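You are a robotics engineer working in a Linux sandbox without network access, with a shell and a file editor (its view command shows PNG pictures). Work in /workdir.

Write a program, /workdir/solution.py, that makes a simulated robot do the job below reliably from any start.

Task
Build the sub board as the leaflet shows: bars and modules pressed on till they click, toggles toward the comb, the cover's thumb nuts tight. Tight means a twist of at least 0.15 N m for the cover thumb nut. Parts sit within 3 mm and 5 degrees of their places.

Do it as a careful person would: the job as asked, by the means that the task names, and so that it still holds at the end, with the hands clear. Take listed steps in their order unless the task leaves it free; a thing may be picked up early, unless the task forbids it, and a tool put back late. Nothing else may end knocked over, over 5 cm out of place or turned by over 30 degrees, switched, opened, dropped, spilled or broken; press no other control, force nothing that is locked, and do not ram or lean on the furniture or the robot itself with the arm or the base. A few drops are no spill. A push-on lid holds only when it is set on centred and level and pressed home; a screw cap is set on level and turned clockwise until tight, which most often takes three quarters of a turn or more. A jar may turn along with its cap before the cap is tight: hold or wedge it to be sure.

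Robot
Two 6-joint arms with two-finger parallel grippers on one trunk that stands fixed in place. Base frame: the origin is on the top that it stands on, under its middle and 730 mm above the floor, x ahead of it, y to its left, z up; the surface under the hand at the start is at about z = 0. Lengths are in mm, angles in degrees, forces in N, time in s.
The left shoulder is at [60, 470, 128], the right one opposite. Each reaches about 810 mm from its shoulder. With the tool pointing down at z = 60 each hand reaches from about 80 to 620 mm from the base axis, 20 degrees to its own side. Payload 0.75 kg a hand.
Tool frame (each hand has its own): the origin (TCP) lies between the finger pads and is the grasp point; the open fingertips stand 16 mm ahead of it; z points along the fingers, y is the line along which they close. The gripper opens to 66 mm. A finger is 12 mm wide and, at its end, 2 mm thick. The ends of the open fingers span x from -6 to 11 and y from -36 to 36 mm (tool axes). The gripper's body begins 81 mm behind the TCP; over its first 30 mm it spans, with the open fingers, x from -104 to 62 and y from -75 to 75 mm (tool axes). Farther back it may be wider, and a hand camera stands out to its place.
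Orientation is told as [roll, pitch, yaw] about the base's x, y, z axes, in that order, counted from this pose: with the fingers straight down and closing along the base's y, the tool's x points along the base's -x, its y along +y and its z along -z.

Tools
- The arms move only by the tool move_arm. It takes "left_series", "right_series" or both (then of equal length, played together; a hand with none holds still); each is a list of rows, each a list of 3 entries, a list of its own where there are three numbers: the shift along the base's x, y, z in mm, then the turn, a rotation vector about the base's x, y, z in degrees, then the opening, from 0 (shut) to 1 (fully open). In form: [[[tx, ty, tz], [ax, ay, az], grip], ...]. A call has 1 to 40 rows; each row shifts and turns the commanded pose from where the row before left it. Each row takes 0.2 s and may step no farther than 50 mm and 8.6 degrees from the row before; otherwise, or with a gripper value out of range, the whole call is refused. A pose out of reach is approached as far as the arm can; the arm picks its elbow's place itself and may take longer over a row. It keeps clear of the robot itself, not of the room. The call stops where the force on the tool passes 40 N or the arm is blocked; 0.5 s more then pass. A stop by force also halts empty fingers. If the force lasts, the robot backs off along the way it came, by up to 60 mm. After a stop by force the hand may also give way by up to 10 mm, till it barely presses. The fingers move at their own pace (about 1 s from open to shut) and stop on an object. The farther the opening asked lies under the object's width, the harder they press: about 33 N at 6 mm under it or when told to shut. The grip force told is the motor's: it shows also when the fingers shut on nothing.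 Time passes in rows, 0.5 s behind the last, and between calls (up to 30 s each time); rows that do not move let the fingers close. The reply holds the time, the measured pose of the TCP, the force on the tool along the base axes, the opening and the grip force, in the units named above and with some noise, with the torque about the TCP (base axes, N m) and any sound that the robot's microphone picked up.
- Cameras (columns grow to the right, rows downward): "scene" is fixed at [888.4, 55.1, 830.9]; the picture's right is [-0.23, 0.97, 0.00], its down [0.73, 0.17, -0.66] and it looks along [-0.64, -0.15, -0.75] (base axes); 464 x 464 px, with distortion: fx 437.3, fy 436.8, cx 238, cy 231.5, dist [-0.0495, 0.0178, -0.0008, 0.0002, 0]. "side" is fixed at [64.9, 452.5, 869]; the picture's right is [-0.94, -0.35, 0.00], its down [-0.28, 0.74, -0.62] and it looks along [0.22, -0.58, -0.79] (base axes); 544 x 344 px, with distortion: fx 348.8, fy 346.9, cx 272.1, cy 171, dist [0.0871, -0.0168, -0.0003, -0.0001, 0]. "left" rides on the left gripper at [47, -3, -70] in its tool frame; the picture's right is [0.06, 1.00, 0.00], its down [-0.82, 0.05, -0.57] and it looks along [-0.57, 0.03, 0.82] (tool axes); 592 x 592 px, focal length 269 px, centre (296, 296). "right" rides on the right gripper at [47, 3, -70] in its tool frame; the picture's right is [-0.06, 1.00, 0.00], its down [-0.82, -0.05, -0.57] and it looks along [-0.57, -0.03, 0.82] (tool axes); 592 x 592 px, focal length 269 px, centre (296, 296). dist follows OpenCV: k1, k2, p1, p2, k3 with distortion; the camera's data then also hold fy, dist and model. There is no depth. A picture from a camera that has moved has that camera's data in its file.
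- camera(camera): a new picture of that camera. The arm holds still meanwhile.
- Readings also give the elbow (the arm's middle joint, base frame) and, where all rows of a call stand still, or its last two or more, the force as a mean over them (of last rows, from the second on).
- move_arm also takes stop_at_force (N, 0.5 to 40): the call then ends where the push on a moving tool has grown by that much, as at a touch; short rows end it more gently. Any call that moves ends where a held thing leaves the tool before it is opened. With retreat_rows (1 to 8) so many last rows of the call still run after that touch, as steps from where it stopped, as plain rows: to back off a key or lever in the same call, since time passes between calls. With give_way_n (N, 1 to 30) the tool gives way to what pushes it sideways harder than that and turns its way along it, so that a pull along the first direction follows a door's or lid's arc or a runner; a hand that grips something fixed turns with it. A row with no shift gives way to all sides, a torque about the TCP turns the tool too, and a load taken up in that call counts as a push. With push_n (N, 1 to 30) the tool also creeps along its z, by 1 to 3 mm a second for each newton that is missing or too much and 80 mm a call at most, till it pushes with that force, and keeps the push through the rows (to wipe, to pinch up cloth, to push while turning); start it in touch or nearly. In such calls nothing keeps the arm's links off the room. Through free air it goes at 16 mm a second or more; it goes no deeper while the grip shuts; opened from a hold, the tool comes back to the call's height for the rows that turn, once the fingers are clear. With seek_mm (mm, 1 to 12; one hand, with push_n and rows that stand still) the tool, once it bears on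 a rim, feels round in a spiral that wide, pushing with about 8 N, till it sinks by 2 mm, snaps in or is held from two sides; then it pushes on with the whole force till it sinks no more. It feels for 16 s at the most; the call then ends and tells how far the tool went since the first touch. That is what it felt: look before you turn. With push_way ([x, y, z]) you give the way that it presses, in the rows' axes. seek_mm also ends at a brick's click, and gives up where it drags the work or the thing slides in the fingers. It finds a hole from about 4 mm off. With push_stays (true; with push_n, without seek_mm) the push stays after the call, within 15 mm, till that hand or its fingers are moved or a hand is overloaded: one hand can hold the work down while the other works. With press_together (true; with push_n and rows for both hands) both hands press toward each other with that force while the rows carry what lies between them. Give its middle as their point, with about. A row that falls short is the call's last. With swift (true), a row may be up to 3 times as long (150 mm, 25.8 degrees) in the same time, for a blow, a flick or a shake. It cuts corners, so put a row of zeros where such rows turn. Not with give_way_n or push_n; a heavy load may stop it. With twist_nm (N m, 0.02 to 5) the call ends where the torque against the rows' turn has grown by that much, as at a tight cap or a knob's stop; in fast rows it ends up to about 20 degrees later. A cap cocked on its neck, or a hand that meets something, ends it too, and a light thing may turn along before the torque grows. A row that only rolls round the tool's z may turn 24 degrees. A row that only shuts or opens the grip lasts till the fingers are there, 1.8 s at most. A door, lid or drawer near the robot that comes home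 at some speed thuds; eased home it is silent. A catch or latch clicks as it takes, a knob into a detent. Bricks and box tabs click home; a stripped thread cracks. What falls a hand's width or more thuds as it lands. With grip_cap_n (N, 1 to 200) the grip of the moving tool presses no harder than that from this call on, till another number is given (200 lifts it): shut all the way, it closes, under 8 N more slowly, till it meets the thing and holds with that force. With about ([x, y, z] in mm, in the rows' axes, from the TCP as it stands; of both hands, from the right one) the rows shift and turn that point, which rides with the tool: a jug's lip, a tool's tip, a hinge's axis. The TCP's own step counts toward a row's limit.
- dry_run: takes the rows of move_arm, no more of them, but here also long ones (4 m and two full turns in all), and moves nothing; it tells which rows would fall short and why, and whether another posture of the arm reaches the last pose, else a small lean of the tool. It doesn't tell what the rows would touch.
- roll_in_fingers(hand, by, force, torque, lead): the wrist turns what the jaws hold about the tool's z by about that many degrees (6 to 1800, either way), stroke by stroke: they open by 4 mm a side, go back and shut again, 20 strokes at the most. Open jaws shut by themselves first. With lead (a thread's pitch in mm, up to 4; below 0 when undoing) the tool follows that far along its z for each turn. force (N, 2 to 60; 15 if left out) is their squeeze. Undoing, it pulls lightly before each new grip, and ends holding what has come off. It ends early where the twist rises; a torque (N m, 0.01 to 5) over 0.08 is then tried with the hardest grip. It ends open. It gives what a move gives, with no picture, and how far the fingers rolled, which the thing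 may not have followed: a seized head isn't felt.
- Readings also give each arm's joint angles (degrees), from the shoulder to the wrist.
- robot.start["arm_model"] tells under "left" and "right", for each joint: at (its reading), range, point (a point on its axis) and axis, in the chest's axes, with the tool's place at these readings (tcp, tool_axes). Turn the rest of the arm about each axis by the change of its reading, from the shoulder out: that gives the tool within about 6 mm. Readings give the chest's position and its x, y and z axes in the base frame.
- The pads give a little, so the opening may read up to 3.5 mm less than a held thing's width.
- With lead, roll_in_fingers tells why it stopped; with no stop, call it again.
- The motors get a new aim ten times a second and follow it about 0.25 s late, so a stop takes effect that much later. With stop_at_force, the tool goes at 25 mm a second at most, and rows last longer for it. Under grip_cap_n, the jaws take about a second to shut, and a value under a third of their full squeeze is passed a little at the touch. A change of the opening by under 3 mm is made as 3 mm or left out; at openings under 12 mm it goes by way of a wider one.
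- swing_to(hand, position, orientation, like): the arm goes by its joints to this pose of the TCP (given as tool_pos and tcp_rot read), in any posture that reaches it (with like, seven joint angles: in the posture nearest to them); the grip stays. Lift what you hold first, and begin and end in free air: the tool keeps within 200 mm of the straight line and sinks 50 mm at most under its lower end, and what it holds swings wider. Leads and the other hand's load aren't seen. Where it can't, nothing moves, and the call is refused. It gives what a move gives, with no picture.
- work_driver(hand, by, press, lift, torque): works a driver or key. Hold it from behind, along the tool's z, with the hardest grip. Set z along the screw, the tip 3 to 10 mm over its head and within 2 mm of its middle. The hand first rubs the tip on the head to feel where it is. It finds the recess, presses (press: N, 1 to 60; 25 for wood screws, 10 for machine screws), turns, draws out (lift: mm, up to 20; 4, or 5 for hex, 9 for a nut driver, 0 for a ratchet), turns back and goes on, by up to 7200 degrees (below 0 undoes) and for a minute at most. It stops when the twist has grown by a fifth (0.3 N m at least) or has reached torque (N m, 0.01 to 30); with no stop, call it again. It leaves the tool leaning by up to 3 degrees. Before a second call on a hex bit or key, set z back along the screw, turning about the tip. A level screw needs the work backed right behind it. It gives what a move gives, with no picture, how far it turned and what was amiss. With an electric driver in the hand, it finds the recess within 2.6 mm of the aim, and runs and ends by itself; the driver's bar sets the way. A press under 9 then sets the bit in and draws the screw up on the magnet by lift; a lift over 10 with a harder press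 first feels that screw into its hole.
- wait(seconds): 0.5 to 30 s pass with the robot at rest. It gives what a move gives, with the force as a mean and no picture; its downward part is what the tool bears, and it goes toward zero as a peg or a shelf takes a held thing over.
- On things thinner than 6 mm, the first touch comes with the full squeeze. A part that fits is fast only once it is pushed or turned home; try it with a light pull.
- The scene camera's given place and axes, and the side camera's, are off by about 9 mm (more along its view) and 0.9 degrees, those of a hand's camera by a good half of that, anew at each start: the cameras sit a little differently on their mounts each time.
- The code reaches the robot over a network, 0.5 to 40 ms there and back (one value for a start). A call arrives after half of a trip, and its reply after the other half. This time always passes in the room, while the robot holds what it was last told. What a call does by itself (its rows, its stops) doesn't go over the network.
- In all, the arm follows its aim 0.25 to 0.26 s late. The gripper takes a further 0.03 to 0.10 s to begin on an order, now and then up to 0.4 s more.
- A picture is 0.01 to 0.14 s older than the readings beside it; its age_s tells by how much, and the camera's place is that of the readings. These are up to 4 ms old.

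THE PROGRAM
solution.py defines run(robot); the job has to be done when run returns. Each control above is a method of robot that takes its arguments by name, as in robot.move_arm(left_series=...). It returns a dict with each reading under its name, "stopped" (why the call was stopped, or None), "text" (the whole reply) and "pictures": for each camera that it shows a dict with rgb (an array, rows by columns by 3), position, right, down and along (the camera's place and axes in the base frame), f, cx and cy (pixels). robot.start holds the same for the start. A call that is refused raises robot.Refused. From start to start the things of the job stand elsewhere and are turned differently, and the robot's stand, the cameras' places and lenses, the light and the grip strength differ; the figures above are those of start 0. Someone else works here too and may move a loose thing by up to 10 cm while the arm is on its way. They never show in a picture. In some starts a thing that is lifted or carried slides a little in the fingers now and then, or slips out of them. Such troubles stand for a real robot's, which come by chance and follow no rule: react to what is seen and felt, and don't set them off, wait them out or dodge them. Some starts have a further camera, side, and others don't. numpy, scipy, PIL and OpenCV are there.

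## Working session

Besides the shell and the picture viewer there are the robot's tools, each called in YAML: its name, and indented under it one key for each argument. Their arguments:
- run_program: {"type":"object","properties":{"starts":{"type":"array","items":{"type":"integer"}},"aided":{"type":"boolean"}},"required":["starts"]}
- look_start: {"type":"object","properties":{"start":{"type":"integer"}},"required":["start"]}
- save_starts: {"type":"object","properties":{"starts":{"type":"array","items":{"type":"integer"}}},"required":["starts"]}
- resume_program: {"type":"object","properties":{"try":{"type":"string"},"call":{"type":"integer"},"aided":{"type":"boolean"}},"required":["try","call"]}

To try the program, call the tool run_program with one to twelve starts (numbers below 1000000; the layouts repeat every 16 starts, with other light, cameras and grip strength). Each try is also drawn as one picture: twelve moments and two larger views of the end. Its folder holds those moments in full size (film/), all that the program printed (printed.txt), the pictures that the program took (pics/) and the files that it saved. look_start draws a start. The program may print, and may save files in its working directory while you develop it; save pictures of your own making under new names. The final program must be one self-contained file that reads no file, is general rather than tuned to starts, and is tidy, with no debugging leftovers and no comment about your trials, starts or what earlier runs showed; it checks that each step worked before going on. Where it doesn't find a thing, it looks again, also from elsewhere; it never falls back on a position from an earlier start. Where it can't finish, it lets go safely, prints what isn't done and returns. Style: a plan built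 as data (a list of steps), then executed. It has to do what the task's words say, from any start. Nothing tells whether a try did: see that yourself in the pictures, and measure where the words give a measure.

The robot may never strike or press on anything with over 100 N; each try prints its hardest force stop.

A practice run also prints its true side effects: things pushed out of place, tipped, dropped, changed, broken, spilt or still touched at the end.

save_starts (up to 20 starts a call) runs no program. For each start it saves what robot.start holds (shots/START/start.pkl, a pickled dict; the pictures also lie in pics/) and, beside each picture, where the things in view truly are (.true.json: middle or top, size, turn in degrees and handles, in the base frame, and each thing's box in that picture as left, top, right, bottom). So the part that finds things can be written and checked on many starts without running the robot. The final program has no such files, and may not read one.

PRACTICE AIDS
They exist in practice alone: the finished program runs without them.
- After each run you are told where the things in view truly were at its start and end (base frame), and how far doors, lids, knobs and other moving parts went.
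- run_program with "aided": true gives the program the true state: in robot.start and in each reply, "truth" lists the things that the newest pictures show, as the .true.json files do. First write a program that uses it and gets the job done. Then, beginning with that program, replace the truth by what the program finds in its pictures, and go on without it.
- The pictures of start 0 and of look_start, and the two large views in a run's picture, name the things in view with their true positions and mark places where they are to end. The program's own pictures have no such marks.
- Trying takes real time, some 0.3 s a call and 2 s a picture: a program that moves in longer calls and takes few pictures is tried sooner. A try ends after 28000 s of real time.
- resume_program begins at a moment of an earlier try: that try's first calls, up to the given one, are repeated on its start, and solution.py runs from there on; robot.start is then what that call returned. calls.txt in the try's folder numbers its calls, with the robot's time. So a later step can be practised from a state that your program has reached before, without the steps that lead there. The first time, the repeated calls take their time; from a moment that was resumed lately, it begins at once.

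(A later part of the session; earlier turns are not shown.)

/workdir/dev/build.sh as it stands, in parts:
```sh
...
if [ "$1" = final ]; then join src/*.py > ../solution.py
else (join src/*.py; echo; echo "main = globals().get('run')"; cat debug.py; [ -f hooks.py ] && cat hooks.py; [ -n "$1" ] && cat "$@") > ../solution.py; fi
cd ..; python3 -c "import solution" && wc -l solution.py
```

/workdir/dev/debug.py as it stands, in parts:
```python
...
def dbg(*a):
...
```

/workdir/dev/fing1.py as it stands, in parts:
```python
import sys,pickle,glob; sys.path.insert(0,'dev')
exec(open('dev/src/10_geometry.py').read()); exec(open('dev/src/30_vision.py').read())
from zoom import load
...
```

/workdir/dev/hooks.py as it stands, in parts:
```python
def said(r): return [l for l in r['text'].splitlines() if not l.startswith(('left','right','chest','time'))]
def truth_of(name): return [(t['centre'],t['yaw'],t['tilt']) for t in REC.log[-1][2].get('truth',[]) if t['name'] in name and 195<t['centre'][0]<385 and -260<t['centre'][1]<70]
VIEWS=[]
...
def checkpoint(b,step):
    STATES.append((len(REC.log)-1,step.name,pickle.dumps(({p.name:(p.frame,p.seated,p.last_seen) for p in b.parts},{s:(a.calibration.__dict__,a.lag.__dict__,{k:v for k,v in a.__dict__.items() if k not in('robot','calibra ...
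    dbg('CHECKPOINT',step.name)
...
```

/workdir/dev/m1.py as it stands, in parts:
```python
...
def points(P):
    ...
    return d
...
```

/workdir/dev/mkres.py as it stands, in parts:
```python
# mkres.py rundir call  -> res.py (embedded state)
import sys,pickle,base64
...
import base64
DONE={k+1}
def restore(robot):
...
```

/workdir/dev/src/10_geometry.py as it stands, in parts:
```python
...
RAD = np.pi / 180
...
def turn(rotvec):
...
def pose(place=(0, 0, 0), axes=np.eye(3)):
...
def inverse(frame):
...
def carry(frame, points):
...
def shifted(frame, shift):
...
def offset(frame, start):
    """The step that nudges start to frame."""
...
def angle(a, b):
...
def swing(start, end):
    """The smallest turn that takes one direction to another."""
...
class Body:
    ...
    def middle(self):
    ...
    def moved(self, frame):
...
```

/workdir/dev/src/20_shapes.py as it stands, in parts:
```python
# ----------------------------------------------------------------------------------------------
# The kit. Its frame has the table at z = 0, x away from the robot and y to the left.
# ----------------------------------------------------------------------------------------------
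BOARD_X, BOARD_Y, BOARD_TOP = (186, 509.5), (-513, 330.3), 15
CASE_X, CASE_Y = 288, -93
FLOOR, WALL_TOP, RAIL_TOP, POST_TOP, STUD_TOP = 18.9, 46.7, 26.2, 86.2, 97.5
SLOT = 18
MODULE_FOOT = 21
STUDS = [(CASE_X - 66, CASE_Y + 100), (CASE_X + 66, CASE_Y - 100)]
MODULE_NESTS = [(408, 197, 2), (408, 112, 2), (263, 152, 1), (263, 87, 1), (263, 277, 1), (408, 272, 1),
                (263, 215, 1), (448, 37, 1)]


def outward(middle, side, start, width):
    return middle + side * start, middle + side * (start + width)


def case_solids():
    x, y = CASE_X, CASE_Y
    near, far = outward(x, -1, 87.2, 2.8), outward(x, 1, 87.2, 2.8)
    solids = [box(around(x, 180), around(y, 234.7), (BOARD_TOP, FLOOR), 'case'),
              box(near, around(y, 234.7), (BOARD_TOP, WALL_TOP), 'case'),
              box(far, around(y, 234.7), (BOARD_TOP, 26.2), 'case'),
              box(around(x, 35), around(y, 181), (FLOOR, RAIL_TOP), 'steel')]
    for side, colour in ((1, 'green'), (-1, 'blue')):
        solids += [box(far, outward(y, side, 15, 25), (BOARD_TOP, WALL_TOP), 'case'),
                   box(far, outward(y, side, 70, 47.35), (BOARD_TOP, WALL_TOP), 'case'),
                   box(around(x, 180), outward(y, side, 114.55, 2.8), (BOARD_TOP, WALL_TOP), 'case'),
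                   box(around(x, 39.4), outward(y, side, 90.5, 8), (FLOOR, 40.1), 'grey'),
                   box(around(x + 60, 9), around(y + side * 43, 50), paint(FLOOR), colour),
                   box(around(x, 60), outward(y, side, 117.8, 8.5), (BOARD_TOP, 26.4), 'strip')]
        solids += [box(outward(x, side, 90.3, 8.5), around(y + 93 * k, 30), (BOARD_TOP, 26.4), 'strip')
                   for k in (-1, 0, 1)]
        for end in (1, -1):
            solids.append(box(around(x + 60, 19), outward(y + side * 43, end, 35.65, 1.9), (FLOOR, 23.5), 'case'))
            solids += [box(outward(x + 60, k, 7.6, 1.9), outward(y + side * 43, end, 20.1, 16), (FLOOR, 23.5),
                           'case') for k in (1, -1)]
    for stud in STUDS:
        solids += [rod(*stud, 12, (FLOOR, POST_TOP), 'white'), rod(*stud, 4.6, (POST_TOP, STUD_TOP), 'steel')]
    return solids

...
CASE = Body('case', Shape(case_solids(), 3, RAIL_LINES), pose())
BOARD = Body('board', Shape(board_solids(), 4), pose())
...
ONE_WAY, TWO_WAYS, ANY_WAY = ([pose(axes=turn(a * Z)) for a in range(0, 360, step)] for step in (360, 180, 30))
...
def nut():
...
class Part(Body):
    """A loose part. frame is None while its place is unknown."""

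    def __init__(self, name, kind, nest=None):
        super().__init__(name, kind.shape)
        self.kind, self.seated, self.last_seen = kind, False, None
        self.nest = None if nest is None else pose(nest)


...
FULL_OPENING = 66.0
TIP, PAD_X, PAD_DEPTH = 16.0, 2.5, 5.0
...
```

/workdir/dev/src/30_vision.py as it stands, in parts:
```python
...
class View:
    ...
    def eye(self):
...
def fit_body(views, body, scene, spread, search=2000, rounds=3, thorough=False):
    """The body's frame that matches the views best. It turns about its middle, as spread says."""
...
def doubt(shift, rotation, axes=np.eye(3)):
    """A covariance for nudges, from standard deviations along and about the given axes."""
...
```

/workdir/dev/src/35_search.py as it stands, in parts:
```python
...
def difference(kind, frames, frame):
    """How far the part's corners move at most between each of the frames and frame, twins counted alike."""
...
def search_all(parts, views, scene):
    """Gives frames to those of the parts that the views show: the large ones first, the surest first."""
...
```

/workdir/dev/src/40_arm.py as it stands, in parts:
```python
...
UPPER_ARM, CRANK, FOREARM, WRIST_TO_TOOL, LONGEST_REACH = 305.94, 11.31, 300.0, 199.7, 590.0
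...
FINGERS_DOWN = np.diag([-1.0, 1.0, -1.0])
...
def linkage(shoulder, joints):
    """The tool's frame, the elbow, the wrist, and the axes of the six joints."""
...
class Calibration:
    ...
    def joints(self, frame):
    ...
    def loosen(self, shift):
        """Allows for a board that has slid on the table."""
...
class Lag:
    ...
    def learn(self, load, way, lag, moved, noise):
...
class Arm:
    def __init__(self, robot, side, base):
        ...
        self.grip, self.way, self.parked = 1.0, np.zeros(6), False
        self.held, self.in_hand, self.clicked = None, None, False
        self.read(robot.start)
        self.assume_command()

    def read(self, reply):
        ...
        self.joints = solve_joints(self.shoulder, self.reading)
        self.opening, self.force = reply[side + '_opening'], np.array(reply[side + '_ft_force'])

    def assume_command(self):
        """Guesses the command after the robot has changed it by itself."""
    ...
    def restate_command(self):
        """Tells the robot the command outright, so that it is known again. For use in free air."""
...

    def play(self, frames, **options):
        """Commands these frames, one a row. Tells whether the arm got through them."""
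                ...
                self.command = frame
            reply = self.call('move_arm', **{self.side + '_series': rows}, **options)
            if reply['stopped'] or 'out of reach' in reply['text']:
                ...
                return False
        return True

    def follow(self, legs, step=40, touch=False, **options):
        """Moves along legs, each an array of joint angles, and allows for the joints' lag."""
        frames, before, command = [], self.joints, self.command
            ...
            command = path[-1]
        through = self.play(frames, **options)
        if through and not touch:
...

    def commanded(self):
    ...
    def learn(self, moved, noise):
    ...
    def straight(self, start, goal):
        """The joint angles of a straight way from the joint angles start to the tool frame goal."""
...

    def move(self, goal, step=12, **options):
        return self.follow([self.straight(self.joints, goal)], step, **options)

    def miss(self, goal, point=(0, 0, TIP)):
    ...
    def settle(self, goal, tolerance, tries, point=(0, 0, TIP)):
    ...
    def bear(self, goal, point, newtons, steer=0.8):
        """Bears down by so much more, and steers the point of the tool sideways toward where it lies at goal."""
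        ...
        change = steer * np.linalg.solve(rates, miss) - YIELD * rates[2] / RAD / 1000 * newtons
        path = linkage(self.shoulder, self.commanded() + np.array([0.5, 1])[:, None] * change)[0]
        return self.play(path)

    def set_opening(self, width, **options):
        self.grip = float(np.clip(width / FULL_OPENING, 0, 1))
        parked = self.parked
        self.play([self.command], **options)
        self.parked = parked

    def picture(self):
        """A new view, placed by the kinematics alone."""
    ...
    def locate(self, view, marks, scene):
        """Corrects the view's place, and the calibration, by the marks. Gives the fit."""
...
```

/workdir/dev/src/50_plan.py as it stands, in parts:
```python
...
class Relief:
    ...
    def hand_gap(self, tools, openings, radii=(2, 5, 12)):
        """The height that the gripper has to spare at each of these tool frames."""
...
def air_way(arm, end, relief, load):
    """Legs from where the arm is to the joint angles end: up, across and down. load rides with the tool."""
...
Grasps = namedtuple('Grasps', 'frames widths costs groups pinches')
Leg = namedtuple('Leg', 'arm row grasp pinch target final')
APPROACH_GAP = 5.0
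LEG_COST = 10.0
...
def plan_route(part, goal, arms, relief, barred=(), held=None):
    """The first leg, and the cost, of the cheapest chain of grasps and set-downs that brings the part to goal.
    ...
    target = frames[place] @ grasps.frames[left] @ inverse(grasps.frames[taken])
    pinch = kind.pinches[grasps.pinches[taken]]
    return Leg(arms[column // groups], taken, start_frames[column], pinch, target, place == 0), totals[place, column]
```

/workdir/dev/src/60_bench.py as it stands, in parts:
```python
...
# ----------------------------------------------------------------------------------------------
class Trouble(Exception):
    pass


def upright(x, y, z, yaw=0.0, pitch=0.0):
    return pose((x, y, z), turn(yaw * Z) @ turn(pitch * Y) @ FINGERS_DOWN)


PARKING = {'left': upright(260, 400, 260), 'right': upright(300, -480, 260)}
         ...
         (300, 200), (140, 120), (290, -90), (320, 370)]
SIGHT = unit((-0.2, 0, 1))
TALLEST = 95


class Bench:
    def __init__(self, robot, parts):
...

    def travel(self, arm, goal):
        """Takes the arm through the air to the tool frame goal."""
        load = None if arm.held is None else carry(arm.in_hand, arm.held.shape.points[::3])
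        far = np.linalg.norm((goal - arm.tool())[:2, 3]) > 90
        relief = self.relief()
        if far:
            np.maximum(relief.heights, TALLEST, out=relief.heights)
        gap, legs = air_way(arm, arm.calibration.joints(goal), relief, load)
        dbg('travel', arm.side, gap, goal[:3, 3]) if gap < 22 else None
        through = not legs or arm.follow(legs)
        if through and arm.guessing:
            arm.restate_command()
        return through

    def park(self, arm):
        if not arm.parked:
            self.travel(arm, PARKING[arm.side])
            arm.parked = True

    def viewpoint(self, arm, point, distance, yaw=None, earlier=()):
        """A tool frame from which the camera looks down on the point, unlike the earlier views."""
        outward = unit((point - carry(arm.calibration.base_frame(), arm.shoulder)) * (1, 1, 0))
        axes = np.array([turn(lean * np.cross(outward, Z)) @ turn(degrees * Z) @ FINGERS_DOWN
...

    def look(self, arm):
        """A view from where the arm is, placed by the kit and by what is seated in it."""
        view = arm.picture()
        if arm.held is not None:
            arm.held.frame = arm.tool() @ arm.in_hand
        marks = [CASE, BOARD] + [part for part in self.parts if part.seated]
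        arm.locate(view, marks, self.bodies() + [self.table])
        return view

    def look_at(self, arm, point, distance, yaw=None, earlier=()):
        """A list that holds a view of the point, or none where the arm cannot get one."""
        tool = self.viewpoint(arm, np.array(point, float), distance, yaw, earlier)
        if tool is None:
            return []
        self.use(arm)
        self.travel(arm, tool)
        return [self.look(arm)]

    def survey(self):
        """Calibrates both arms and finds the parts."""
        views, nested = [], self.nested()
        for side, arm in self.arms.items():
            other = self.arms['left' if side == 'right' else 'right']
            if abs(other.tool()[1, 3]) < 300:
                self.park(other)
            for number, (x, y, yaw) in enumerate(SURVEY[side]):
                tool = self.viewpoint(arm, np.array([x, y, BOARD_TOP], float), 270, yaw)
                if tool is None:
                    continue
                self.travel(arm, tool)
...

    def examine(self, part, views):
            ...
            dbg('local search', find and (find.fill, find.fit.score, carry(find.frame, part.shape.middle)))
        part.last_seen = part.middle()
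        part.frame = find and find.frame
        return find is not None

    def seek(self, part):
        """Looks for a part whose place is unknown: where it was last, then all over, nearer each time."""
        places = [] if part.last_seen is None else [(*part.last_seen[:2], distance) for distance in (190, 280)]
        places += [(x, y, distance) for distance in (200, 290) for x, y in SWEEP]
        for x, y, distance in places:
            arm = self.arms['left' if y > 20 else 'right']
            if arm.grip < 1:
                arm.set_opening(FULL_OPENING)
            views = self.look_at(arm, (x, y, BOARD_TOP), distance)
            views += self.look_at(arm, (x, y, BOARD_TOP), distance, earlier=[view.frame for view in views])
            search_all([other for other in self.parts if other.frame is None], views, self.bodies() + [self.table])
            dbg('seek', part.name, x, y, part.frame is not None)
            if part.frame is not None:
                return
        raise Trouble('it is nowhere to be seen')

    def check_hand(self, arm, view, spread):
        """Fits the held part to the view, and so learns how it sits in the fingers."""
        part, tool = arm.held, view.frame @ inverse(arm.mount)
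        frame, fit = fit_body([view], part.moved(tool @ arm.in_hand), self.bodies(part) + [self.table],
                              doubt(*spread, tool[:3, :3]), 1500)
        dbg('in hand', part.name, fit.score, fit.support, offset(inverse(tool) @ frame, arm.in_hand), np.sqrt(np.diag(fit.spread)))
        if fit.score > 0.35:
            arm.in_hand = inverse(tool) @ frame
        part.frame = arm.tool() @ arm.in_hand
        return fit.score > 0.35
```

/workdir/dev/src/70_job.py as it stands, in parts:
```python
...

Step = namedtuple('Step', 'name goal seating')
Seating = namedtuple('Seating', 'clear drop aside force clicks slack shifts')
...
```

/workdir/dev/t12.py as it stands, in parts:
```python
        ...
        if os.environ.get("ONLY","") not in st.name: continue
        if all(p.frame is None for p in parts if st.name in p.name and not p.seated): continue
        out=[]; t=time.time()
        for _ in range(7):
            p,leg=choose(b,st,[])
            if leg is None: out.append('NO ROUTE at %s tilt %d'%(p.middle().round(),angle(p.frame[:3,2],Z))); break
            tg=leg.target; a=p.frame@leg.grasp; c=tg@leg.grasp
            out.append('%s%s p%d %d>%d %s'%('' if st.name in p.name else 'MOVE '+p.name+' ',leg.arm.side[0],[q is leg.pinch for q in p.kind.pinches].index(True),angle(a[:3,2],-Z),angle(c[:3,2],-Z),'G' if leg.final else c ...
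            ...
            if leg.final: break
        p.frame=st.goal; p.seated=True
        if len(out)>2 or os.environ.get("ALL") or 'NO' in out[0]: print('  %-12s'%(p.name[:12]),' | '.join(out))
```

```bash
cd /workdir/dev; python3 - <<'EOF'
p='src/40_arm.py'; s=open(p).read()
s=s.replace("""        self.held, self.in_hand, self.clicked = None, None, False
""","""        self.held, self.in_hand, self.anchor, self.clicked = None, None, None, False
""")
s=s.replace("""        self.opening, self.force = reply[side + '_opening'], np.array(reply[side + '_ft_force'])
""","""        self.opening, self.force = reply[side + '_opening'], np.array(reply[side + '_ft_force'])
        self.twist = -axes[:, 2] @ reply[side + '_wrist_torque']
""")
s=s.replace("""    def set_opening(self, width, **options):
        self.grip = float(np.clip(width / FULL_OPENING, 0, 1))
        parked = self.parked
        self.play([self.command], **options)
        self.parked = parked
""","""    def turn_joints(self, changes):
        \"\"\"Adds these changes, one a row, to the joint angles now commanded.\"\"\"
        return self.play(linkage(self.shoulder, self.commanded() + changes)[0])

    def wiggle(self, reach, twist):
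        \"\"\"Takes the fingertips round a spiral with the joints that move most freely, while the others bear down.\"\"\"
        row = np.arange(1, 37)
        size, phase = np.minimum(0.25 + 0.75 * row / 30, (36 - row) / 4), row * np.pi / 4
        changes = np.zeros((36, 6))
        changes[:, 0] = reach * np.sin(phase) / np.linalg.norm((self.reading[:3, 3] - self.shoulder)[:2]) / RAD
        changes[:, 4] = 0.8 * reach * np.cos(phase) / (WRIST_TO_TOOL + TIP) / RAD
        changes[:, 5] = twist * np.sin(0.62 * phase)
        return self.turn_joints(size[:, None] * changes)

    def roll(self, degrees):
        \"\"\"Turns the last joint alone.\"\"\"
        return self.turn_joints(np.linspace(0, degrees, int(abs(degrees) / 8.1) + 2)[1:, None] * np.eye(6)[5])

    def set_opening(self, width):
        self.grip = float(np.clip(width / FULL_OPENING, 0, 1))
        parked = self.parked
        self.play([self.command])
        self.parked = parked
""")
s=s.replace("""        path = linkage(self.shoulder, self.commanded() + np.array([0.5, 1])[:, None] * change)[0]
        return self.play(path)
""","""        return self.turn_joints(np.array([change / 2, change]))
""")
s=s.replace("""    def play(self, frames, **options):""","""    def play(self, frames):""")
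s=s.replace("""**{self.side + '_series': rows}, **options)""","""**{self.side + '_series': rows})""")
s=s.replace("def follow(self, legs, step=40, touch=False, **options):","def follow(self, legs, step=40, touch=False):")
s=s.replace("through = self.play(frames, **options)","through = self.play(frames)")
s=s.replace("""    def move(self, goal, step=12, **options):
        return self.follow([self.straight(self.joints, goal)], step, **options)
""","""    def move(self, goal, step=12, touch=False):
        return self.follow([self.straight(self.joints, goal)], step, touch)
""")
s=s.replace("""                return True
            self.move(goal, 10)
        return False
""","""                return
            if not self.move(goal, 10):
                return
""")
open(p,'w').write(s)

p='src/50_plan.py'; s=open(p).read()
s=s.replace("Leg = namedtuple('Leg', 'arm row grasp pinch target final')","Leg = namedtuple('Leg', 'part arm row grasp pinch origin target final')")
s=s.replace("""    pinch = kind.pinches[grasps.pinches[taken]]
    return Leg(arms[column // groups], taken, start_frames[column], pinch, target, place == 0), totals[place, column]
""","""    leg = Leg(part, arms[column // groups], taken, start_frames[column], kind.pinches[grasps.pinches[taken]],
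              part.frame if held is None else held.origin, target, place == 0)
    return leg, totals[place, column]
""")
open(p,'w').write(s)

p='src/60_bench.py'; s=open(p).read()
s=s.replace("""class Trouble(Exception):
    pass
""","""class Trouble(Exception):
    \"\"\"The job cannot go on.\"\"\"


class Mishap(Exception):
    \"\"\"Something went amiss that another try may put right.\"\"\"
""")
s=s.replace("""TALLEST = 95
""","""TALLEST = 95
FIRM_GRIP = ((0.5, 0.3, 0.5), (0.3, 0.3, 0.3))
LOOSE_GRIP = ((4, 0.5, 4), (1, 7, 1))
""")
a=s.index("    def travel(self"); b=s.index("    def viewpoint")
s=s[:a]+'''    def travel(self, arm, goal):
        """Takes the arm through the air to the tool frame goal, and higher where it has met something."""
        load = None if arm.held is None else carry(arm.in_hand, arm.held.shape.points[::3])
        for more in (0, 30, 60):
            relief = self.relief()
            if more or np.linalg.norm((goal - arm.tool())[:2, 3]) > 90:
                np.maximum(relief.heights, TALLEST + more, out=relief.heights)
            gap, legs = air_way(arm, arm.calibration.joints(goal), relief, load)
            dbg('travel', arm.side, gap, goal[:3, 3]) if gap < 22 else None
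            if not legs or arm.follow(legs):
                if arm.guessing:
                    arm.restate_command()
                return
            self.feel_load(arm)
        raise Mishap('the way is blocked')

    def park(self, arm):
        if not arm.parked:
            self.travel(arm, PARKING[arm.side])
            arm.parked = True

'''+s[b:]
a=s.index("    def look(self"); b=s.index("    def survey")
s=s[:a]+'''    def look(self, arm):
        """A view from where the arm is, placed by the kit and by what is seated in it."""
        view = arm.picture()
        if arm.held is not None:
            arm.held.frame = arm.tool() @ arm.in_hand
        marks, scene = [CASE, BOARD] + [part for part in self.parts if part.seat], self.bodies() + [self.table]
        fit = arm.locate(view, marks, scene)
        if not view.located and fit.support > 150:
            spread = arm.calibration.spread.copy()
            arm.calibration.loosen(8)
            fit = arm.locate(view, marks, scene)
            dbg('relocate', fit.score, fit.support, view.located)
            if not view.located:
                arm.calibration.spread = spread
        return view

    def look_at(self, arm, point, distance, yaw=None, earlier=()):
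        """A list that holds a view of the point, or none where the arm cannot get one."""
        tool = self.viewpoint(arm, np.array(point, float), distance, yaw, earlier)
        if tool is None:
            return []
        self.use(arm)
        try:
            self.travel(arm, tool)
        except Mishap:
            return []
        return [self.look(arm)]

'''+s[b:]
a=s.index("    def seek(self")
s=s[:a]+'''    def seek(self, part):
        """Looks for a part whose place is unknown: where it was last, then all over. Tells whether it is found."""
        places = [] if part.last_seen is None else [(*part.last_seen[:2], distance) for distance in (190, 280)]
        sweep = SWEEP if part.last_seen is None else sorted(SWEEP, key=lambda at: np.linalg.norm(at - part.last_seen[:2]))
        for x, y, distance in places + [(x, y, distance) for distance in (200, 290) for x, y in sweep]:
            arm = self.arms['left' if y > 20 else 'right']
            if arm.grip < 1:
                arm.set_opening(FULL_OPENING)
            views = self.look_at(arm, (x, y, BOARD_TOP), distance)
            views += self.look_at(arm, (x, y, BOARD_TOP), distance, earlier=[view.frame for view in views])
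            lost = [other for other in self.parts if other.frame is None]
            search_all(lost, views, self.bodies() + [self.table])
            dbg('seek', part.name, x, y, [(p.name, p.middle()) for p in lost if p.frame is not None])
            if any(other.frame is not None and other.kind is part.kind for other in lost):
                return True
        return False

    def feel_load(self, arm):
        """Raises a mishap where the held part has left the fingers. Its place then becomes unknown."""
        if arm.held is not None:
            if arm.reply['stopped']:
                arm.set_opening(0)
            if arm.opening < 2:
                arm.held.lose(arm.tool()[:3, 3])
                arm.held = None
                raise Mishap('it slipped from the fingers')

    def check_load(self, arm):
        """Looks at the held part anew, and so learns whether it has slid in the fingers."""
        self.feel_load(arm)
        view, part = self.look(arm), arm.held
        tool, scene, fits = view.frame @ inverse(arm.mount), self.bodies(part) + [self.table], []
        for (shift, rotation), search in ((FIRM_GRIP, 0), (LOOSE_GRIP, 1500)):
            spread = doubt(shift, 0.3 if part.kind.twins is ANY_WAY else rotation, tool[:3, :3])
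            frame, fit = fit_body([view], part.moved(tool @ arm.anchor), scene, spread, search, 3, True)
            fits.append((fit.score, inverse(tool) @ frame))
        (firm, arm.in_hand), (loose, slid) = fits
        dbg('in hand', part.name, firm, loose, offset(arm.in_hand, arm.anchor), offset(slid, arm.anchor))
        if loose > max(firm + 0.04, 0.4):
            arm.in_hand = arm.anchor = slid
        part.frame = arm.tool() @ arm.in_hand
'''
s=s.replace("""        part.last_seen = part.middle()
        part.frame = find and find.frame
""","""        part.lose(part.middle())
        part.frame = find and find.frame
""")
open(p,'w').write(s)

p='src/20_shapes.py'; s=open(p).read()
s=s.replace("""    \"\"\"A loose part. frame is None while its place is unknown.\"\"\"
""","""    \"\"\"A part of the job. frame is None while its place is unknown; seat is the step that has put it in.\"\"\"
""")
s=s.replace("""        self.kind, self.seated, self.last_seen = kind, False, None
        self.nest = None if nest is None else pose(nest)
""","""        self.kind, self.seat, self.last_seen = kind, None, None
        self.nest = None if nest is None else pose(nest)

    def lose(self, near):
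        self.frame, self.last_seen = None, near
""")
open(p,'w').write(s)

open('src/65_hands.py','w').write('''# ----------------------------------------------------------------------------------------------
# Taking a part up and setting it down
# ----------------------------------------------------------------------------------------------
def hover_over(relief, tool):
    """The lowest frame above tool at which the open hand is well clear."""
    frames = shifted(tool, np.arange(30, 150, 5.0)[:, None] * Z)
    return frames[np.argmax(relief.hand_gap(frames, FULL_OPENING, (12, 12, 24)) > 8)]


def widest_opening(relief, tool, width):
    """How far the fingers may be open about a part of this width at the tool frame."""
    openings = np.minimum(width + 2 * np.array([11, 8, 6, APPROACH_GAP - 1, 3]), FULL_OPENING)
    free = relief.hand_gap(np.array([tool] * len(openings)), openings) > 0
    return openings[np.argmax(free) if free.any() else -1]


def centred(in_hand, pinch):
    """How a part sits once the fingers have squared it up between them."""
    point, axis = carry(in_hand, pinch.point), in_hand[:3, :3] @ pinch.axis
    axes = swing(axis, np.sign(axis[1]) * Y) @ in_hand[:3, :3]
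    return pose(point * (1, 0, 1) - axes @ pinch.point, axes)


def approach(bench, leg):
    """Looks closely at the part and brings the open hand over it."""
    arm, part = leg.arm, leg.part
    bench.use(arm)
    if arm.grip < 1:
        arm.set_opening(FULL_OPENING)
    hover = hover_over(bench.relief(), part.frame @ leg.grasp)
    views = bench.look_at(arm, part.middle(), 130 + part.shape.radius, earlier=[hover @ arm.mount])
    bench.travel(arm, hover)
    views.append(bench.look(arm))
    return bench.examine(part, views) and difference(part.kind, part.frame[None], leg.origin)[0] < 8


def pick(bench, leg):
    """Grips the part and lifts it."""
    arm, part = leg.arm, leg.part
    grasp = part.frame @ leg.grasp
    hover, opening = hover_over(bench.relief(), grasp), widest_opening(bench.relief(part), grasp, leg.pinch.width)
    arm.set_opening(opening)
    arrived = arm.move(shifted(grasp, 18 * Z), 15) and arm.move(grasp, 8, touch=True)
    dbg('descent', arm.miss(grasp), arm.force)
    if arrived and arm.miss(grasp)[2] > -4:
        arm.learn(np.ones(6, bool), 0.15)
        arm.settle(grasp, 1.3, 3)
        before = arm.tool()
        arm.set_opening(0)
        dbg('grip', arm.opening, leg.pinch.width, arm.miss(grasp), offset(arm.tool(), before))
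        if abs(arm.opening + 1 - leg.pinch.width) < 4:
            arm.held = part
            arm.in_hand = arm.anchor = centred(inverse(arm.tool()) @ part.frame, leg.pinch)
        else:
            arm.set_opening(max(opening, arm.opening + 6))
    arm.move(hover, 12)
    if arm.held is None:
        raise Mishap('the fingers did not get hold of it')
    bench.check_load(arm)


def let_go(bench, arm):
    """Opens the fingers about the held part and rises."""
    part, tool = arm.held, arm.tool()
    arm.move(tool, 6, touch=True)
    arm.set_opening(widest_opening(bench.relief(part), tool, arm.opening + 1))
    arm.held, part.frame = None, tool @ arm.in_hand
    arm.move(hover_over(bench.relief(), tool), 12)


def set_down(bench, arm, target):
    """Stands the held part at target."""
    bench.travel(arm, shifted(target @ inverse(arm.in_hand), 30 * Z))
    bench.check_load(arm)
    part, tool = arm.held, target @ inverse(arm.in_hand)
    if not arm.move(shifted(tool, 12 * Z), 10):
        raise Mishap('the hand cannot get down there')
    for depth in (2.5, 5, 8):
        through = arm.move(shifted(tool, -depth * Z), 4, touch=True)
        dbg('set down', arm.miss(tool), arm.force)
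        if arm.miss(tool)[2] > -0.7 or not through:
            break
    bench.feel_load(arm)
    if not through and arm.miss(tool)[2] < -4:
        raise Mishap('the hand cannot get down there')
    let_go(bench, arm)
    part.frame = target


# ----------------------------------------------------------------------------------------------
# Seating a part. Heights are in mm over its seat.
# clear: it may travel at this height. rim: it may first meet something. inside: it is past every rim.
# aside: it comes down this far from its neighbour. twist: the degrees of a wiggle.
# force: the most to press with. clicks: whether it clicks home. snug: it is pressed this far along x.
# ----------------------------------------------------------------------------------------------
Seating = namedtuple('Seating', 'clear rim inside aside twist force clicks snug')
SHIFTS = [(0, 0, 0), (0, 0, 0), (0.7, 0, 0), (-0.7, 0, 0), (0, -0.8, 0), (0, 0.8, 0)]


def line_up(arm, tool, point, height):
    """Brings the point of the tool straight over where it lies at the frame tool, by about this height."""
    goal = shifted(tool, height * Z)
    for attempt in range(7):
        miss = arm.miss(goal, point)
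        if np.abs(miss[:2]).max() < 0.35 + 0.07 * attempt and np.abs(miss[3:]).max() < 0.7 and -4 < miss[2] < 2:
            break
        arm.move(shifted(goal, np.clip(-miss[2] - 1, -1, 2.5) * Z), 4)
    dbg('lined up', attempt, arm.miss(goal, point))


def sink(arm, tool, point, seating):
    """Lowers the part past the rims, wiggling where it catches. Gives the tool frame of its seat, or None."""
    through = arm.move(shifted(tool, (seating.rim - 6) * Z), 3, touch=True)
    for reach in (0, 3, 4.5, 4.5) if seating.rim - 6 > seating.inside - 2 else (3, 4.5, 4.5):
        miss = arm.miss(tool, point)
        dbg('sunk', miss, arm.force, arm.clicked)
        if not through or arm.clicked or -miss[2] < seating.inside:
            break
        arm.move(shifted(tool, -miss[:3] - 5 * Z), 3, touch=True)
        if -arm.miss(tool, point)[2] > max(-miss[2] - 1.5, seating.inside) and reach:
            through = arm.wiggle(reach, seating.twist)
            tool = shifted(tool, -arm.miss(tool, point)[:3] * (1, 1, 0))
            dbg('wiggled', reach, arm.miss(tool, point) - miss)
    height = -arm.miss(tool, point)[2]
    if not through or (height > seating.inside and not arm.clicked):
        return None
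    if height > 4:
        arm.move(shifted(tool, -Z), 6, touch=True)
        dbg('lowered', arm.miss(tool, point), arm.force)
    return tool


def press(arm, tool, newtons):
    """Bears down in small steps, straight over the frame tool, till a click or this force."""
    for _ in range(14):
        if arm.clicked or arm.force[2] > newtons or arm.miss(tool)[2] > 5:
            break
        through = arm.bear(tool, (0, 0, TIP), 3.5)
        dbg('  bear', arm.miss(tool), arm.force, arm.clicked)
        if not through:
            break


def seat(bench, arm, goal, seating):
    """Lowers the held part into its seat, and presses it home."""
    def tool(height=0.0, shift=(0, 0, 0)):
        return shifted(goal, height * Z + shift) @ inverse(arm.in_hand)

    part, aside = arm.held, seating.aside * Y
    bench.travel(arm, tool(seating.clear + 12, aside))
    bench.check_load(arm)
    if angle(tool()[:3, 2], -Z) > 18:
        raise Mishap('it has turned in the fingers')
    if seating.aside:
        arm.settle(tool(seating.clear + 6, aside), 1.5, 2)
    for shift in SHIFTS:
        if not arm.move(tool(seating.rim + 11, aside), 10):
            break
        bench.check_load(arm)
        point, arm.clicked, aside = arm.in_hand[:3, 3], False, 0 * Y
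        line_up(arm, tool(0, shift), point, seating.rim + 3.5)
        home = sink(arm, tool(0, shift), point, seating)
        if home is not None:
            press(arm, shifted(home, seating.snug * X), seating.force)
            bench.check_load(arm)
            dbg('by vision', offset(part.frame, goal), truth_of(part.name))
            if arm.clicked if seating.clicks else part.frame[2, 3] - goal[2, 3] < min(seating.inside, 3):
                return
        bench.feel_load(arm)
    arm.move(tool(seating.clear + 12), 10)
    raise Mishap('it does not go in')


# ----------------------------------------------------------------------------------------------
# Running a thumb nut down its stud
# ----------------------------------------------------------------------------------------------
STROKE = 145
TIGHT = 0.24


def regrip(arm, axis):
    """Lets the nut go, turns the wrist back, and grips it anew. axis is a tool frame about the nut."""
    arm.move(arm.tool(), 6, touch=True)
    arm.set_opening(40)
    arm.roll(-STROKE - arm.joints[5])
    goal = axis @ pose(axes=turn((arm.joints[5] - arm.calibration.joints(axis)[5]) * Z))
    arm.move(goal, 6)
    arm.settle(goal, 0.8, 4)
    miss = arm.miss(goal)
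    arm.set_opening(0)
    dbg('regrip', arm.opening, miss, arm.miss(goal))
    if abs(arm.opening - 24) > 4:
        raise Mishap('the nut is not on its stud')
    arm.bear(arm.tool(), (0, 0, TIP), 2)


def stroke(arm, twists):
    """Turns the nut clockwise till the wrist's end or till it resists. Gives the degrees turned where it resists."""
    start, step = arm.joints[5], 6
    while arm.joints[5] < STROKE:
        if not arm.roll(step):
            return None
        twists.append(arm.twist)
        excess = arm.twist - min(np.median(twists), 0.15)
        dbg('  roll', arm.joints[5], arm.twist, excess, arm.force) if excess > 0.04 else None
        if excess > TIGHT:
            return arm.joints[5] - start
        step = 6 if excess > 0.05 else 20
    return None


def tighten(bench, arm, goal):
    """Runs the held nut down, and goes on till it resists at once in a fresh grip."""
    part, twists = arm.held, [0.06] * 3
    axis = pose((*(arm.tool() @ arm.in_hand)[:2, 3], goal[2, 3] + TIP + 5), FINGERS_DOWN)
    arm.held, part.frame = None, goal
    try:
        for number in range(16):
            turned = stroke(arm, twists)
            dbg('stroke', turned, np.median(twists), arm.miss(axis)[:3], truth_of(part.name))
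            if number and turned is not None and turned < 30:
                return
            regrip(arm, axis)
        raise Mishap('the nut does not get tight')
    finally:
        arm.move(arm.tool(), 6, touch=True)
        arm.set_opening(40)
        arm.move(shifted(arm.tool(), 40 * Z))
''')

s=open('src/70_job.py').read()
a=s.index("Step = namedtuple")
s=s[:a]+'''Step = namedtuple('Step', 'name goal seating screws', defaults=[False])


def make_plan():
    plan = [Step('cable entry', pose((376.6, CASE_Y + y, z)), Seating(30, WALL_TOP - z, WALL_TOP - z - 5, 0, 0, 10, False, 0))
            for y, z in ((55, 23.6), (0, 26.4), (-55, 23.6))]
    plan += [Step(name, pose((CASE_X + 60, CASE_Y + y, FLOOR)), Seating(12, 4.6, 3.2, 0, 1, 32, True, 0))
             for name, y in (('earth bar', 43), ('neutral bar', -43))]
    edge = CASE_Y + 5 * SLOT
    for name, poles, colour, _ in MODULES:
        goal = pose((CASE_X, edge - SLOT * poles / 2, MODULE_FOOT))
        seating = Seating(80, 5.2 if colour else 19.1, 3.8, -5 if colour and poles == 1 else -3 * bool(colour), 0, 32, True, 0)
        plan.append(Step(name.replace('first ', '').replace('second ', ''), goal, seating))
        edge -= SLOT * poles
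    plan.append(Step('comb busbar', pose((253.5, CASE_Y - SLOT, 60.7)), Seating(42, 9.8, 6, 0, 1, 12, False, 1)))
    plan.append(Step('sub board cover', pose((CASE_X, CASE_Y, 48)), Seating(56, 10, 2.8, 0, 1, 8, False, 0)))
    plan += [Step('cover thumb nut', pose((*stud, 92)), Seating(14, 5.5, 3.8, 0, 0, 4, False, 0), True) for stud in STUDS]
    return plan


def choose(bench, step, barred):
    """The first leg for the part that the step calls for, or for another part that is in its way."""
    for part in bench.parts:
        if part.frame is None and part.last_seen is not None and not bench.seek(part):
            part.last_seen = None
    parts = [part for part in bench.parts if step.name in part.name and not part.seat]
    if all(part.frame is None for part in parts) and not bench.seek(parts[0]):
        raise Trouble('it is nowhere to be seen')
    arms = list(bench.arms.values())
    routes = [(*plan_route(part, step.goal, arms, bench.relief(part), barred), part)
              for part in parts if part.frame is not None]
    leg, cost, part = min(routes, key=lambda route: route[1])
    if cost > 6 * LEG_COST:
        others = [other for other in bench.parts if other.frame is not None and not other.seat and other is not part]
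        for other in sorted(others, key=lambda other: np.linalg.norm(other.middle() - part.middle()))[:3]:
            clearing, effort = plan_route(other, None, arms, bench.relief(other), barred)
            if effort + plan_route(part, step.goal, arms, bench.relief(part, other), barred)[1] < cost:
                return clearing
    if leg is None:
        part.lose(part.middle())
        raise Mishap('there is no way to take hold of it')
    return leg


def detour(bench, leg, step):
    """A leg that sets the held part down at some other place, or else where it came from."""
    other = plan_route(leg.part, step.goal, list(bench.arms.values()), bench.relief(), held=leg)[0]
    return other or leg._replace(target=leg.origin, final=False)


def confirm_seat(bench, arm, part, step):
    """Looks whether the part that has been let go sits in its place."""
    arm.set_opening(FULL_OPENING)
    views, scene = [bench.look(arm)], bench.bodies(part) + [bench.table]
    views += bench.look_at(arm, carry(step.goal, part.shape.middle), 110 + part.shape.radius, earlier=[views[0].frame])
    part.frame, fit = fit_body(views, part.moved(step.goal), scene, doubt(2, 3), 1500, 3, True)
    miss = offset(part.frame @ pose(part.shape.middle), step.goal @ pose(part.shape.middle))
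    dbg('RESULT', part.name, fit.score, miss, truth_of(part.name))
    if fit.score < 0.4 or np.linalg.norm(miss[:3]) > (4 if step.screws else 2.8) or np.linalg.norm(miss[3:]) > 5 + 9 * step.screws:
        raise Mishap('it does not sit in its place')
    part.frame = fit_body(views, part.moved(step.goal), scene, doubt((0.3, 0.5, 0.3), 0.5), 0, 2, True)[0]
    part.seat = step


def carry_out(bench, step):
    barred, leg, reason = [], None, 'it would not come to its place'
    for _ in range(20):
        try:
            if leg is not None and leg.arm.held is not None:
                leg = detour(bench, leg, step)
                dbg('DETOUR', leg.target[:3, 3])
            else:
                leg = choose(bench, step, barred)
                dbg('LEG', leg.part.name, leg.arm.side, leg.pinch.point, leg.final, leg.origin[:3, 3], leg.target[:3, 3], angle((leg.origin @ leg.grasp)[:3, 2], -Z))
                barred.append((leg.arm.side, leg.origin @ leg.grasp))
                if not approach(bench, leg):
                    barred.pop()
                    continue
                pick(bench, leg)
                barred.pop()
            if not leg.final:
                set_down(bench, leg.arm, leg.target)
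                continue
            seat(bench, leg.arm, leg.target, step.seating)
            if step.screws:
                tighten(bench, leg.arm, leg.target)
            else:
                let_go(bench, leg.arm)
            return confirm_seat(bench, leg.arm, leg.part, step._replace(goal=leg.target))
        except Mishap as mishap:
            dbg('MISHAP', step.name, mishap)
            reason = mishap
    raise Trouble(reason)


def clear_hands(bench):
    """Sets down whatever is still held, and takes both hands away."""
    for arm in sorted(bench.arms.values(), key=lambda arm: arm.parked):
        with contextlib.suppress(Mishap):
            if arm.held is not None:
                lowest = carry(arm.tool() @ arm.in_hand, arm.held.shape.points)
                arm.move(shifted(arm.tool(), -bench.relief().gap(lowest, 0) * Z), 8, touch=True)
                let_go(bench, arm)
            bench.park(arm)


def run(robot):
    bench, plan = Bench(robot, make_parts()), make_plan()
    try:
        bench.survey()
        while plan:
            carry_out(bench, plan[0])
            checkpoint(bench, plan[0])
            plan.pop(0)
    except (Trouble, Mishap, robot.Refused) as trouble:
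        print(f'Not done: {", ".join(step.name for step in plan)}. Stopped at the first of them: {trouble}.')
    clear_hands(bench)
'''
open('src/70_job.py','w').write(s)
s=open('src/10_geometry.py').read(); print(s[:700])
EOF
grep -n "tq=\|spin " ../runs/016_start0/log.txt | sed -n '1,3p;60,62p' | cut -c1-150; grep -l spin ../runs/*/log.txt
```

```text
import functools
import itertools
from collections import namedtuple

import cv2
import numpy as np
from scipy.spatial import ConvexHull
from scipy.spatial.transform import Rotation

# ----------------------------------------------------------------------------------------------
# Poses: 4 x 4 matrices, in mm and degrees
# ----------------------------------------------------------------------------------------------
X, Y, Z = np.eye(3)
RAD = np.pi / 180


def unit(v):
    v = np.asarray(v, float)
    return v / np.maximum(np.linalg.norm(v, axis=-1, keepdims=True), 1e-12)


def turn(rotvec):
    return Rotation.from_rotvec(np.asarray(rotvec, float), degrees=True).as_matrix()


def rotvec(matr
../runs/017_start3/log.txt
```

```bash
cd /workdir/dev; grep -n "spin " ../runs/017_start3/log.txt | sed 's/  */ /g' | sed -n '1,3p;60,62p' | cut -c1-200;  grep -n "spin " ../runs/017_start3/log.txt | sed 's/  */ /g' | awk '{ if ($6>0.12 || $6<-0.12) print }' | cut -c1-170 | head -20; grep back ../runs/017_start3/log.txt | head -3
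```

```text
29:[70] spin 0 118.64 0.83 -0.00 [-1.7 -4.4 5.3] [ 0.12 0.26 -0.28] [([288, -93, 75], -90, 0, [47, 102]), ([130, -340, 9], 16, 0, [0, 17])] False
30:[71] spin 0 134.60 0.87 -0.06 [-1.2 -4.1 5.7] [ 0.46 0.46 -0.66] [([288, -93, 75], -90, 0, [47, 102]), ([130, -340, 9], 16, 0, [0, 17])] False
31:[72] spin 0 150.70 0.77 -0.08 [-2.1 -7.4 4.1] [ 0.71 0.53 -0.82] [([288, -93, 75], -90, 0, [47, 102]), ([130, -340, 9], 16, 0, [0, 17])] False
94:[138] spin 3 152.18 2.33 -0.19 [1.9 5.8 1.2] [-0.26 3.26 -6.83] [([287, -93, 75], -91, 0, [47, 103]), ([130, -340, 9], 16, 0, [0, 17])] False
97:[142] spin 4 -134.71 1.06 -0.03 [1. 0. 3.] [ 3.33 0.33 -6.18] [([288, -94, 75], -90, 0, [47, 102]), ([130, -340, 9], 16, 0, [0, 17])] False
98:[143] spin 4 -119.00 1.35 -0.02 [3.3 6.3 7.1] [ 3.85 -0.21 -6.29] [([288, -94, 75], -90, 0, [47, 102]), ([130, -340, 9], 16, 0, [0, 17])] False
43:[85] spin 1 8.75 1.64 -0.15 [ 1.5 -0.8 5.6] [-0.13 -2.76 -7.03] [([288, -93, 75], -90, 0, [47, 103]), ([130, -340, 9], 16, 0, [0, 17])] False
45:[87] spin 1 40.30 2.09 -0.19 [-0.9 -4.2 0.3] [-1.28 -1.73 -7.08] [([288, -93, 76], -91, 1, [47, 104]), ([130, -340, 9], 16, 0, [0, 17])] False
46:[88] spin 1 56.54 1.85 -0.20 [-1.6 -3.7 -0.6] [-1.51 -0.88 -6.98] [([288, -93, 75], -91, 0, [47, 103]), ([130, -340, 9], 16, 0, [0, 17])] False
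50:[92] spin 1 120.74 1.65 -0.14 [0.4 2.4 0.3] [-0.83 1.32 -7.38] [([288, -93, 75], -91, 0, [47, 103]), ([130, -340, 9], 16, 0, [0, 17])] False
51:[93] spin 1 136.59 1.80 -0.17 [1.1 2.4 1.1] [-0.13 1.77 -6.87] [([288, -93, 75], -91, 0, [47, 103]), ([130, -340, 9], 16, 0, [0, 17])] False
52:[94] spin 1 152.68 1.71 -0.18 [2.4 5.6 0.7] [ 0.4 1.88 -6.75] [([288, -93, 75], -91, 0, [47, 103]), ([130, -340, 9], 16, 0, [0, 17])] False
64:[107] spin 2 8.30 1.59 -0.16 [ 0.3 -1.2 4.4] [-0.34 -2.54 -6.9 ] [([287, -92, 75], -90, 0, [47, 103]), ([130, -340, 9], 16, 0, [0, 17])] False
66:[109] spin 2 40.17 1.73 -0.15 [-0.8 -5.6 0.4] [-1.2 -1.34 -7.01] [([287, -92, 75], -90, 0, [47, 104]), ([130, -340, 9], 16, 0, [0, 17])] False
67:[110] spin 2 56.27 1.62 -0.16 [ -3.9 -12.3 0. ] [-2.02 -0.79 -7.09] [([287, -92, 75], -90, 0, [47, 103]), ([130, -340, 9], 16, 0, [0, 17])] False
68:[111] spin 2 72.11 1.79 -0.16 [-1.3 -2. 0.3] [-2.61 -0.06 -6.93] [([287, -92, 75], -90, 0, [47, 102]), ([130, -340, 9], 16, 0, [0, 17])] False
87:[131] spin 3 40.09 2.42 -0.21 [0.2 0.6 5.6] [-2.36 -1.94 -7.2 ] [([288, -92, 76], -91, 1, [47, 104]), ([130, -340, 9], 16, 0, [0, 17])] False
88:[132] spin 3 55.73 2.77 -0.25 [-3. -8.3 -0.1] [-2.61 -0.89 -7. ] [([288, -92, 76], -91, 1, [47, 104]), ([130, -340, 9], 16, 0, [0, 17])] False
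89:[133] spin 3 72.02 2.49 -0.20 [0. 1. 0.4] [-3.03 0.37 -7.1 ] [([288, -92, 75], -91, 0, [47, 102]), ([130, -340, 9], 16, 0, [0, 17])] False
92:[136] spin 3 119.75 2.75 -0.23 [ 0.4 -1.4 -0.3] [-2.37 2.6 -7.17] [([287, -93, 75], -91, 0, [47, 103]), ([130, -340, 9], 16, 0, [0, 17])] False
93:[137] spin 3 136.06 2.44 -0.18 [2.8 8.8 2.8] [-1.28 3.25 -7.16] [([287, -93, 76], -91, 1, [47, 105]), ([130, -340, 9], 16, 0, [0, 17])] False
94:[138] spin 3 152.18 2.33 -0.19 [1.9 5.8 1.2] [-0.26 3.26 -6.83] [([287, -93, 75], -91, 0, [47, 103]), ([130, -340, 9], 16, 0, [0, 17])] False
108:[153] spin 4 40.01 2.34 -0.14 [-1.5 -4.8 -0.3] [-1.5 -1.24 -6.9 ] [([287, -92, 75], -91, 0, [47, 104]), ([130, -340, 9], 16, 0, [0, 17])] False
109:[154] spin 4 56.25 2.10 -0.13 [-1.2 -3.9 0.9] [-1.94 -0.39 -7.02] [([287, -92, 75], -91, 0, [47, 102]), ([130, -340, 9], 16, 0, [0, 17])] False
110:[155] spin 4 72.35 2.00 -0.13 [-1.5 -5.7 -0.3] [-2.14 0.38 -6.87] [([287, -92, 75], -91, 0, [47, 102]), ([130, -340, 9], 16, 0, [0, 17])] False
113:[158] spin 4 120.36 1.99 -0.15 [1.1 2.9 0.5] [-1.13 1.91 -6.93] [([288, -93, 75], -91, 0, [47, 103]), ([130, -340, 9], 16, 0, [0, 17])] False
[74] back 0.01
[96] back 0.10
[118] back 0.08
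```

```bash
cd /workdir/dev; python3 - <<'EOF'
p='src/65_hands.py'; s=open(p).read()
a=s.index("def sink("); b=s.index("def press(")
s=s[:a]+'''def sink(arm, tool, point, seating):
    """Lowers the part past the rims, wiggling where it catches. Gives the tool frame of its seat, or None."""
    height, reaches = seating.rim - 1, [3, 4.5, 4.5]
    for _ in range(10):
        if not arm.move(shifted(tool, (height - 5) * Z), 3, touch=True):
            return None
        before, height = height, -arm.miss(tool, point)[2]
        dbg('sunk', arm.miss(tool, point), arm.force, arm.clicked)
        if height > max(before - 1.5, seating.inside) and not arm.clicked:
            if not reaches or not arm.wiggle(reaches.pop(0), seating.twist):
                return None
            miss = arm.miss(tool, point)
            dbg('wiggled', miss, arm.force)
            if -miss[2] < height - 1:
                tool, height = shifted(tool, -miss[:3] * (1, 1, 0)), -miss[2]
        if height < seating.inside or arm.clicked:
            if height > 4:
                arm.move(shifted(tool, -Z), 6, touch=True)
                dbg('lowered', arm.miss(tool, point), arm.force)
            return tool
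    return None


'''+s[b:]
open(p,'w').write(s)
p='src/10_geometry.py'; s=open(p).read(); open(p,'w').write('import contextlib\n'+s)
p='hooks.py'; s=open(p).read(); s=s.replace("(p.frame,p.seated,p.last_seen)","(p.frame,bool(p.seat),p.last_seen)")
s+='''
_survey=Bench.survey
def _survey2(b):
    _survey(b); dbg('SURVEY missing',[p.name for p in b.parts if p.frame is None]); checkpoint(b,Step('survey',None,None))
Bench.survey=_survey2
'''
open(p,'w').write(s)
p='mkres.py'; s=open(p).read(); s=s.replace("p.seated","p.seat").replace("DONE={k+1}","DONE={k}"); open(p,'w').write(s)
p='t12.py'; s=open(p).read(); s=s.replace("p.seated=True","p.seat=True").replace("not p.seated","not p.seat").replace("            p,leg=choose(b,st,[])\n            if leg is None: out.append('NO ROUTE at %s tilt %d'%(p.middle().round(),angle(p.frame[:3,2],Z))); break\n","            try: leg=choose(b,st,[]); p=leg.part\n            except Mishap: p=[p for p in parts if p.last_seen is not None][0]; out.append('NO ROUTE at %s'%p.last_seen.round()); p.last_seen=None; break\n"); open(p,'w').write(s)
p='debug.py'; s=open(p).read(); s=s.replace("('left','right','chest','time')","('left_','right_','chest','time')")
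s=s.replace("def truth_of(name): return [(t['centre'],t['yaw'],t['tilt'])","def truth_of(name): return [(*map(int,t['centre']),int(t['yaw']),t['tilt'])")
open(p,'w').write(s)
EOF
./build.sh; grep -n "seated" src/* | grep -v '"""'
```

```text
2270 solution.py
src/20_shapes.py:68:# pinches: where and along what the fingers may close on it, and whether it can be seated so.
```

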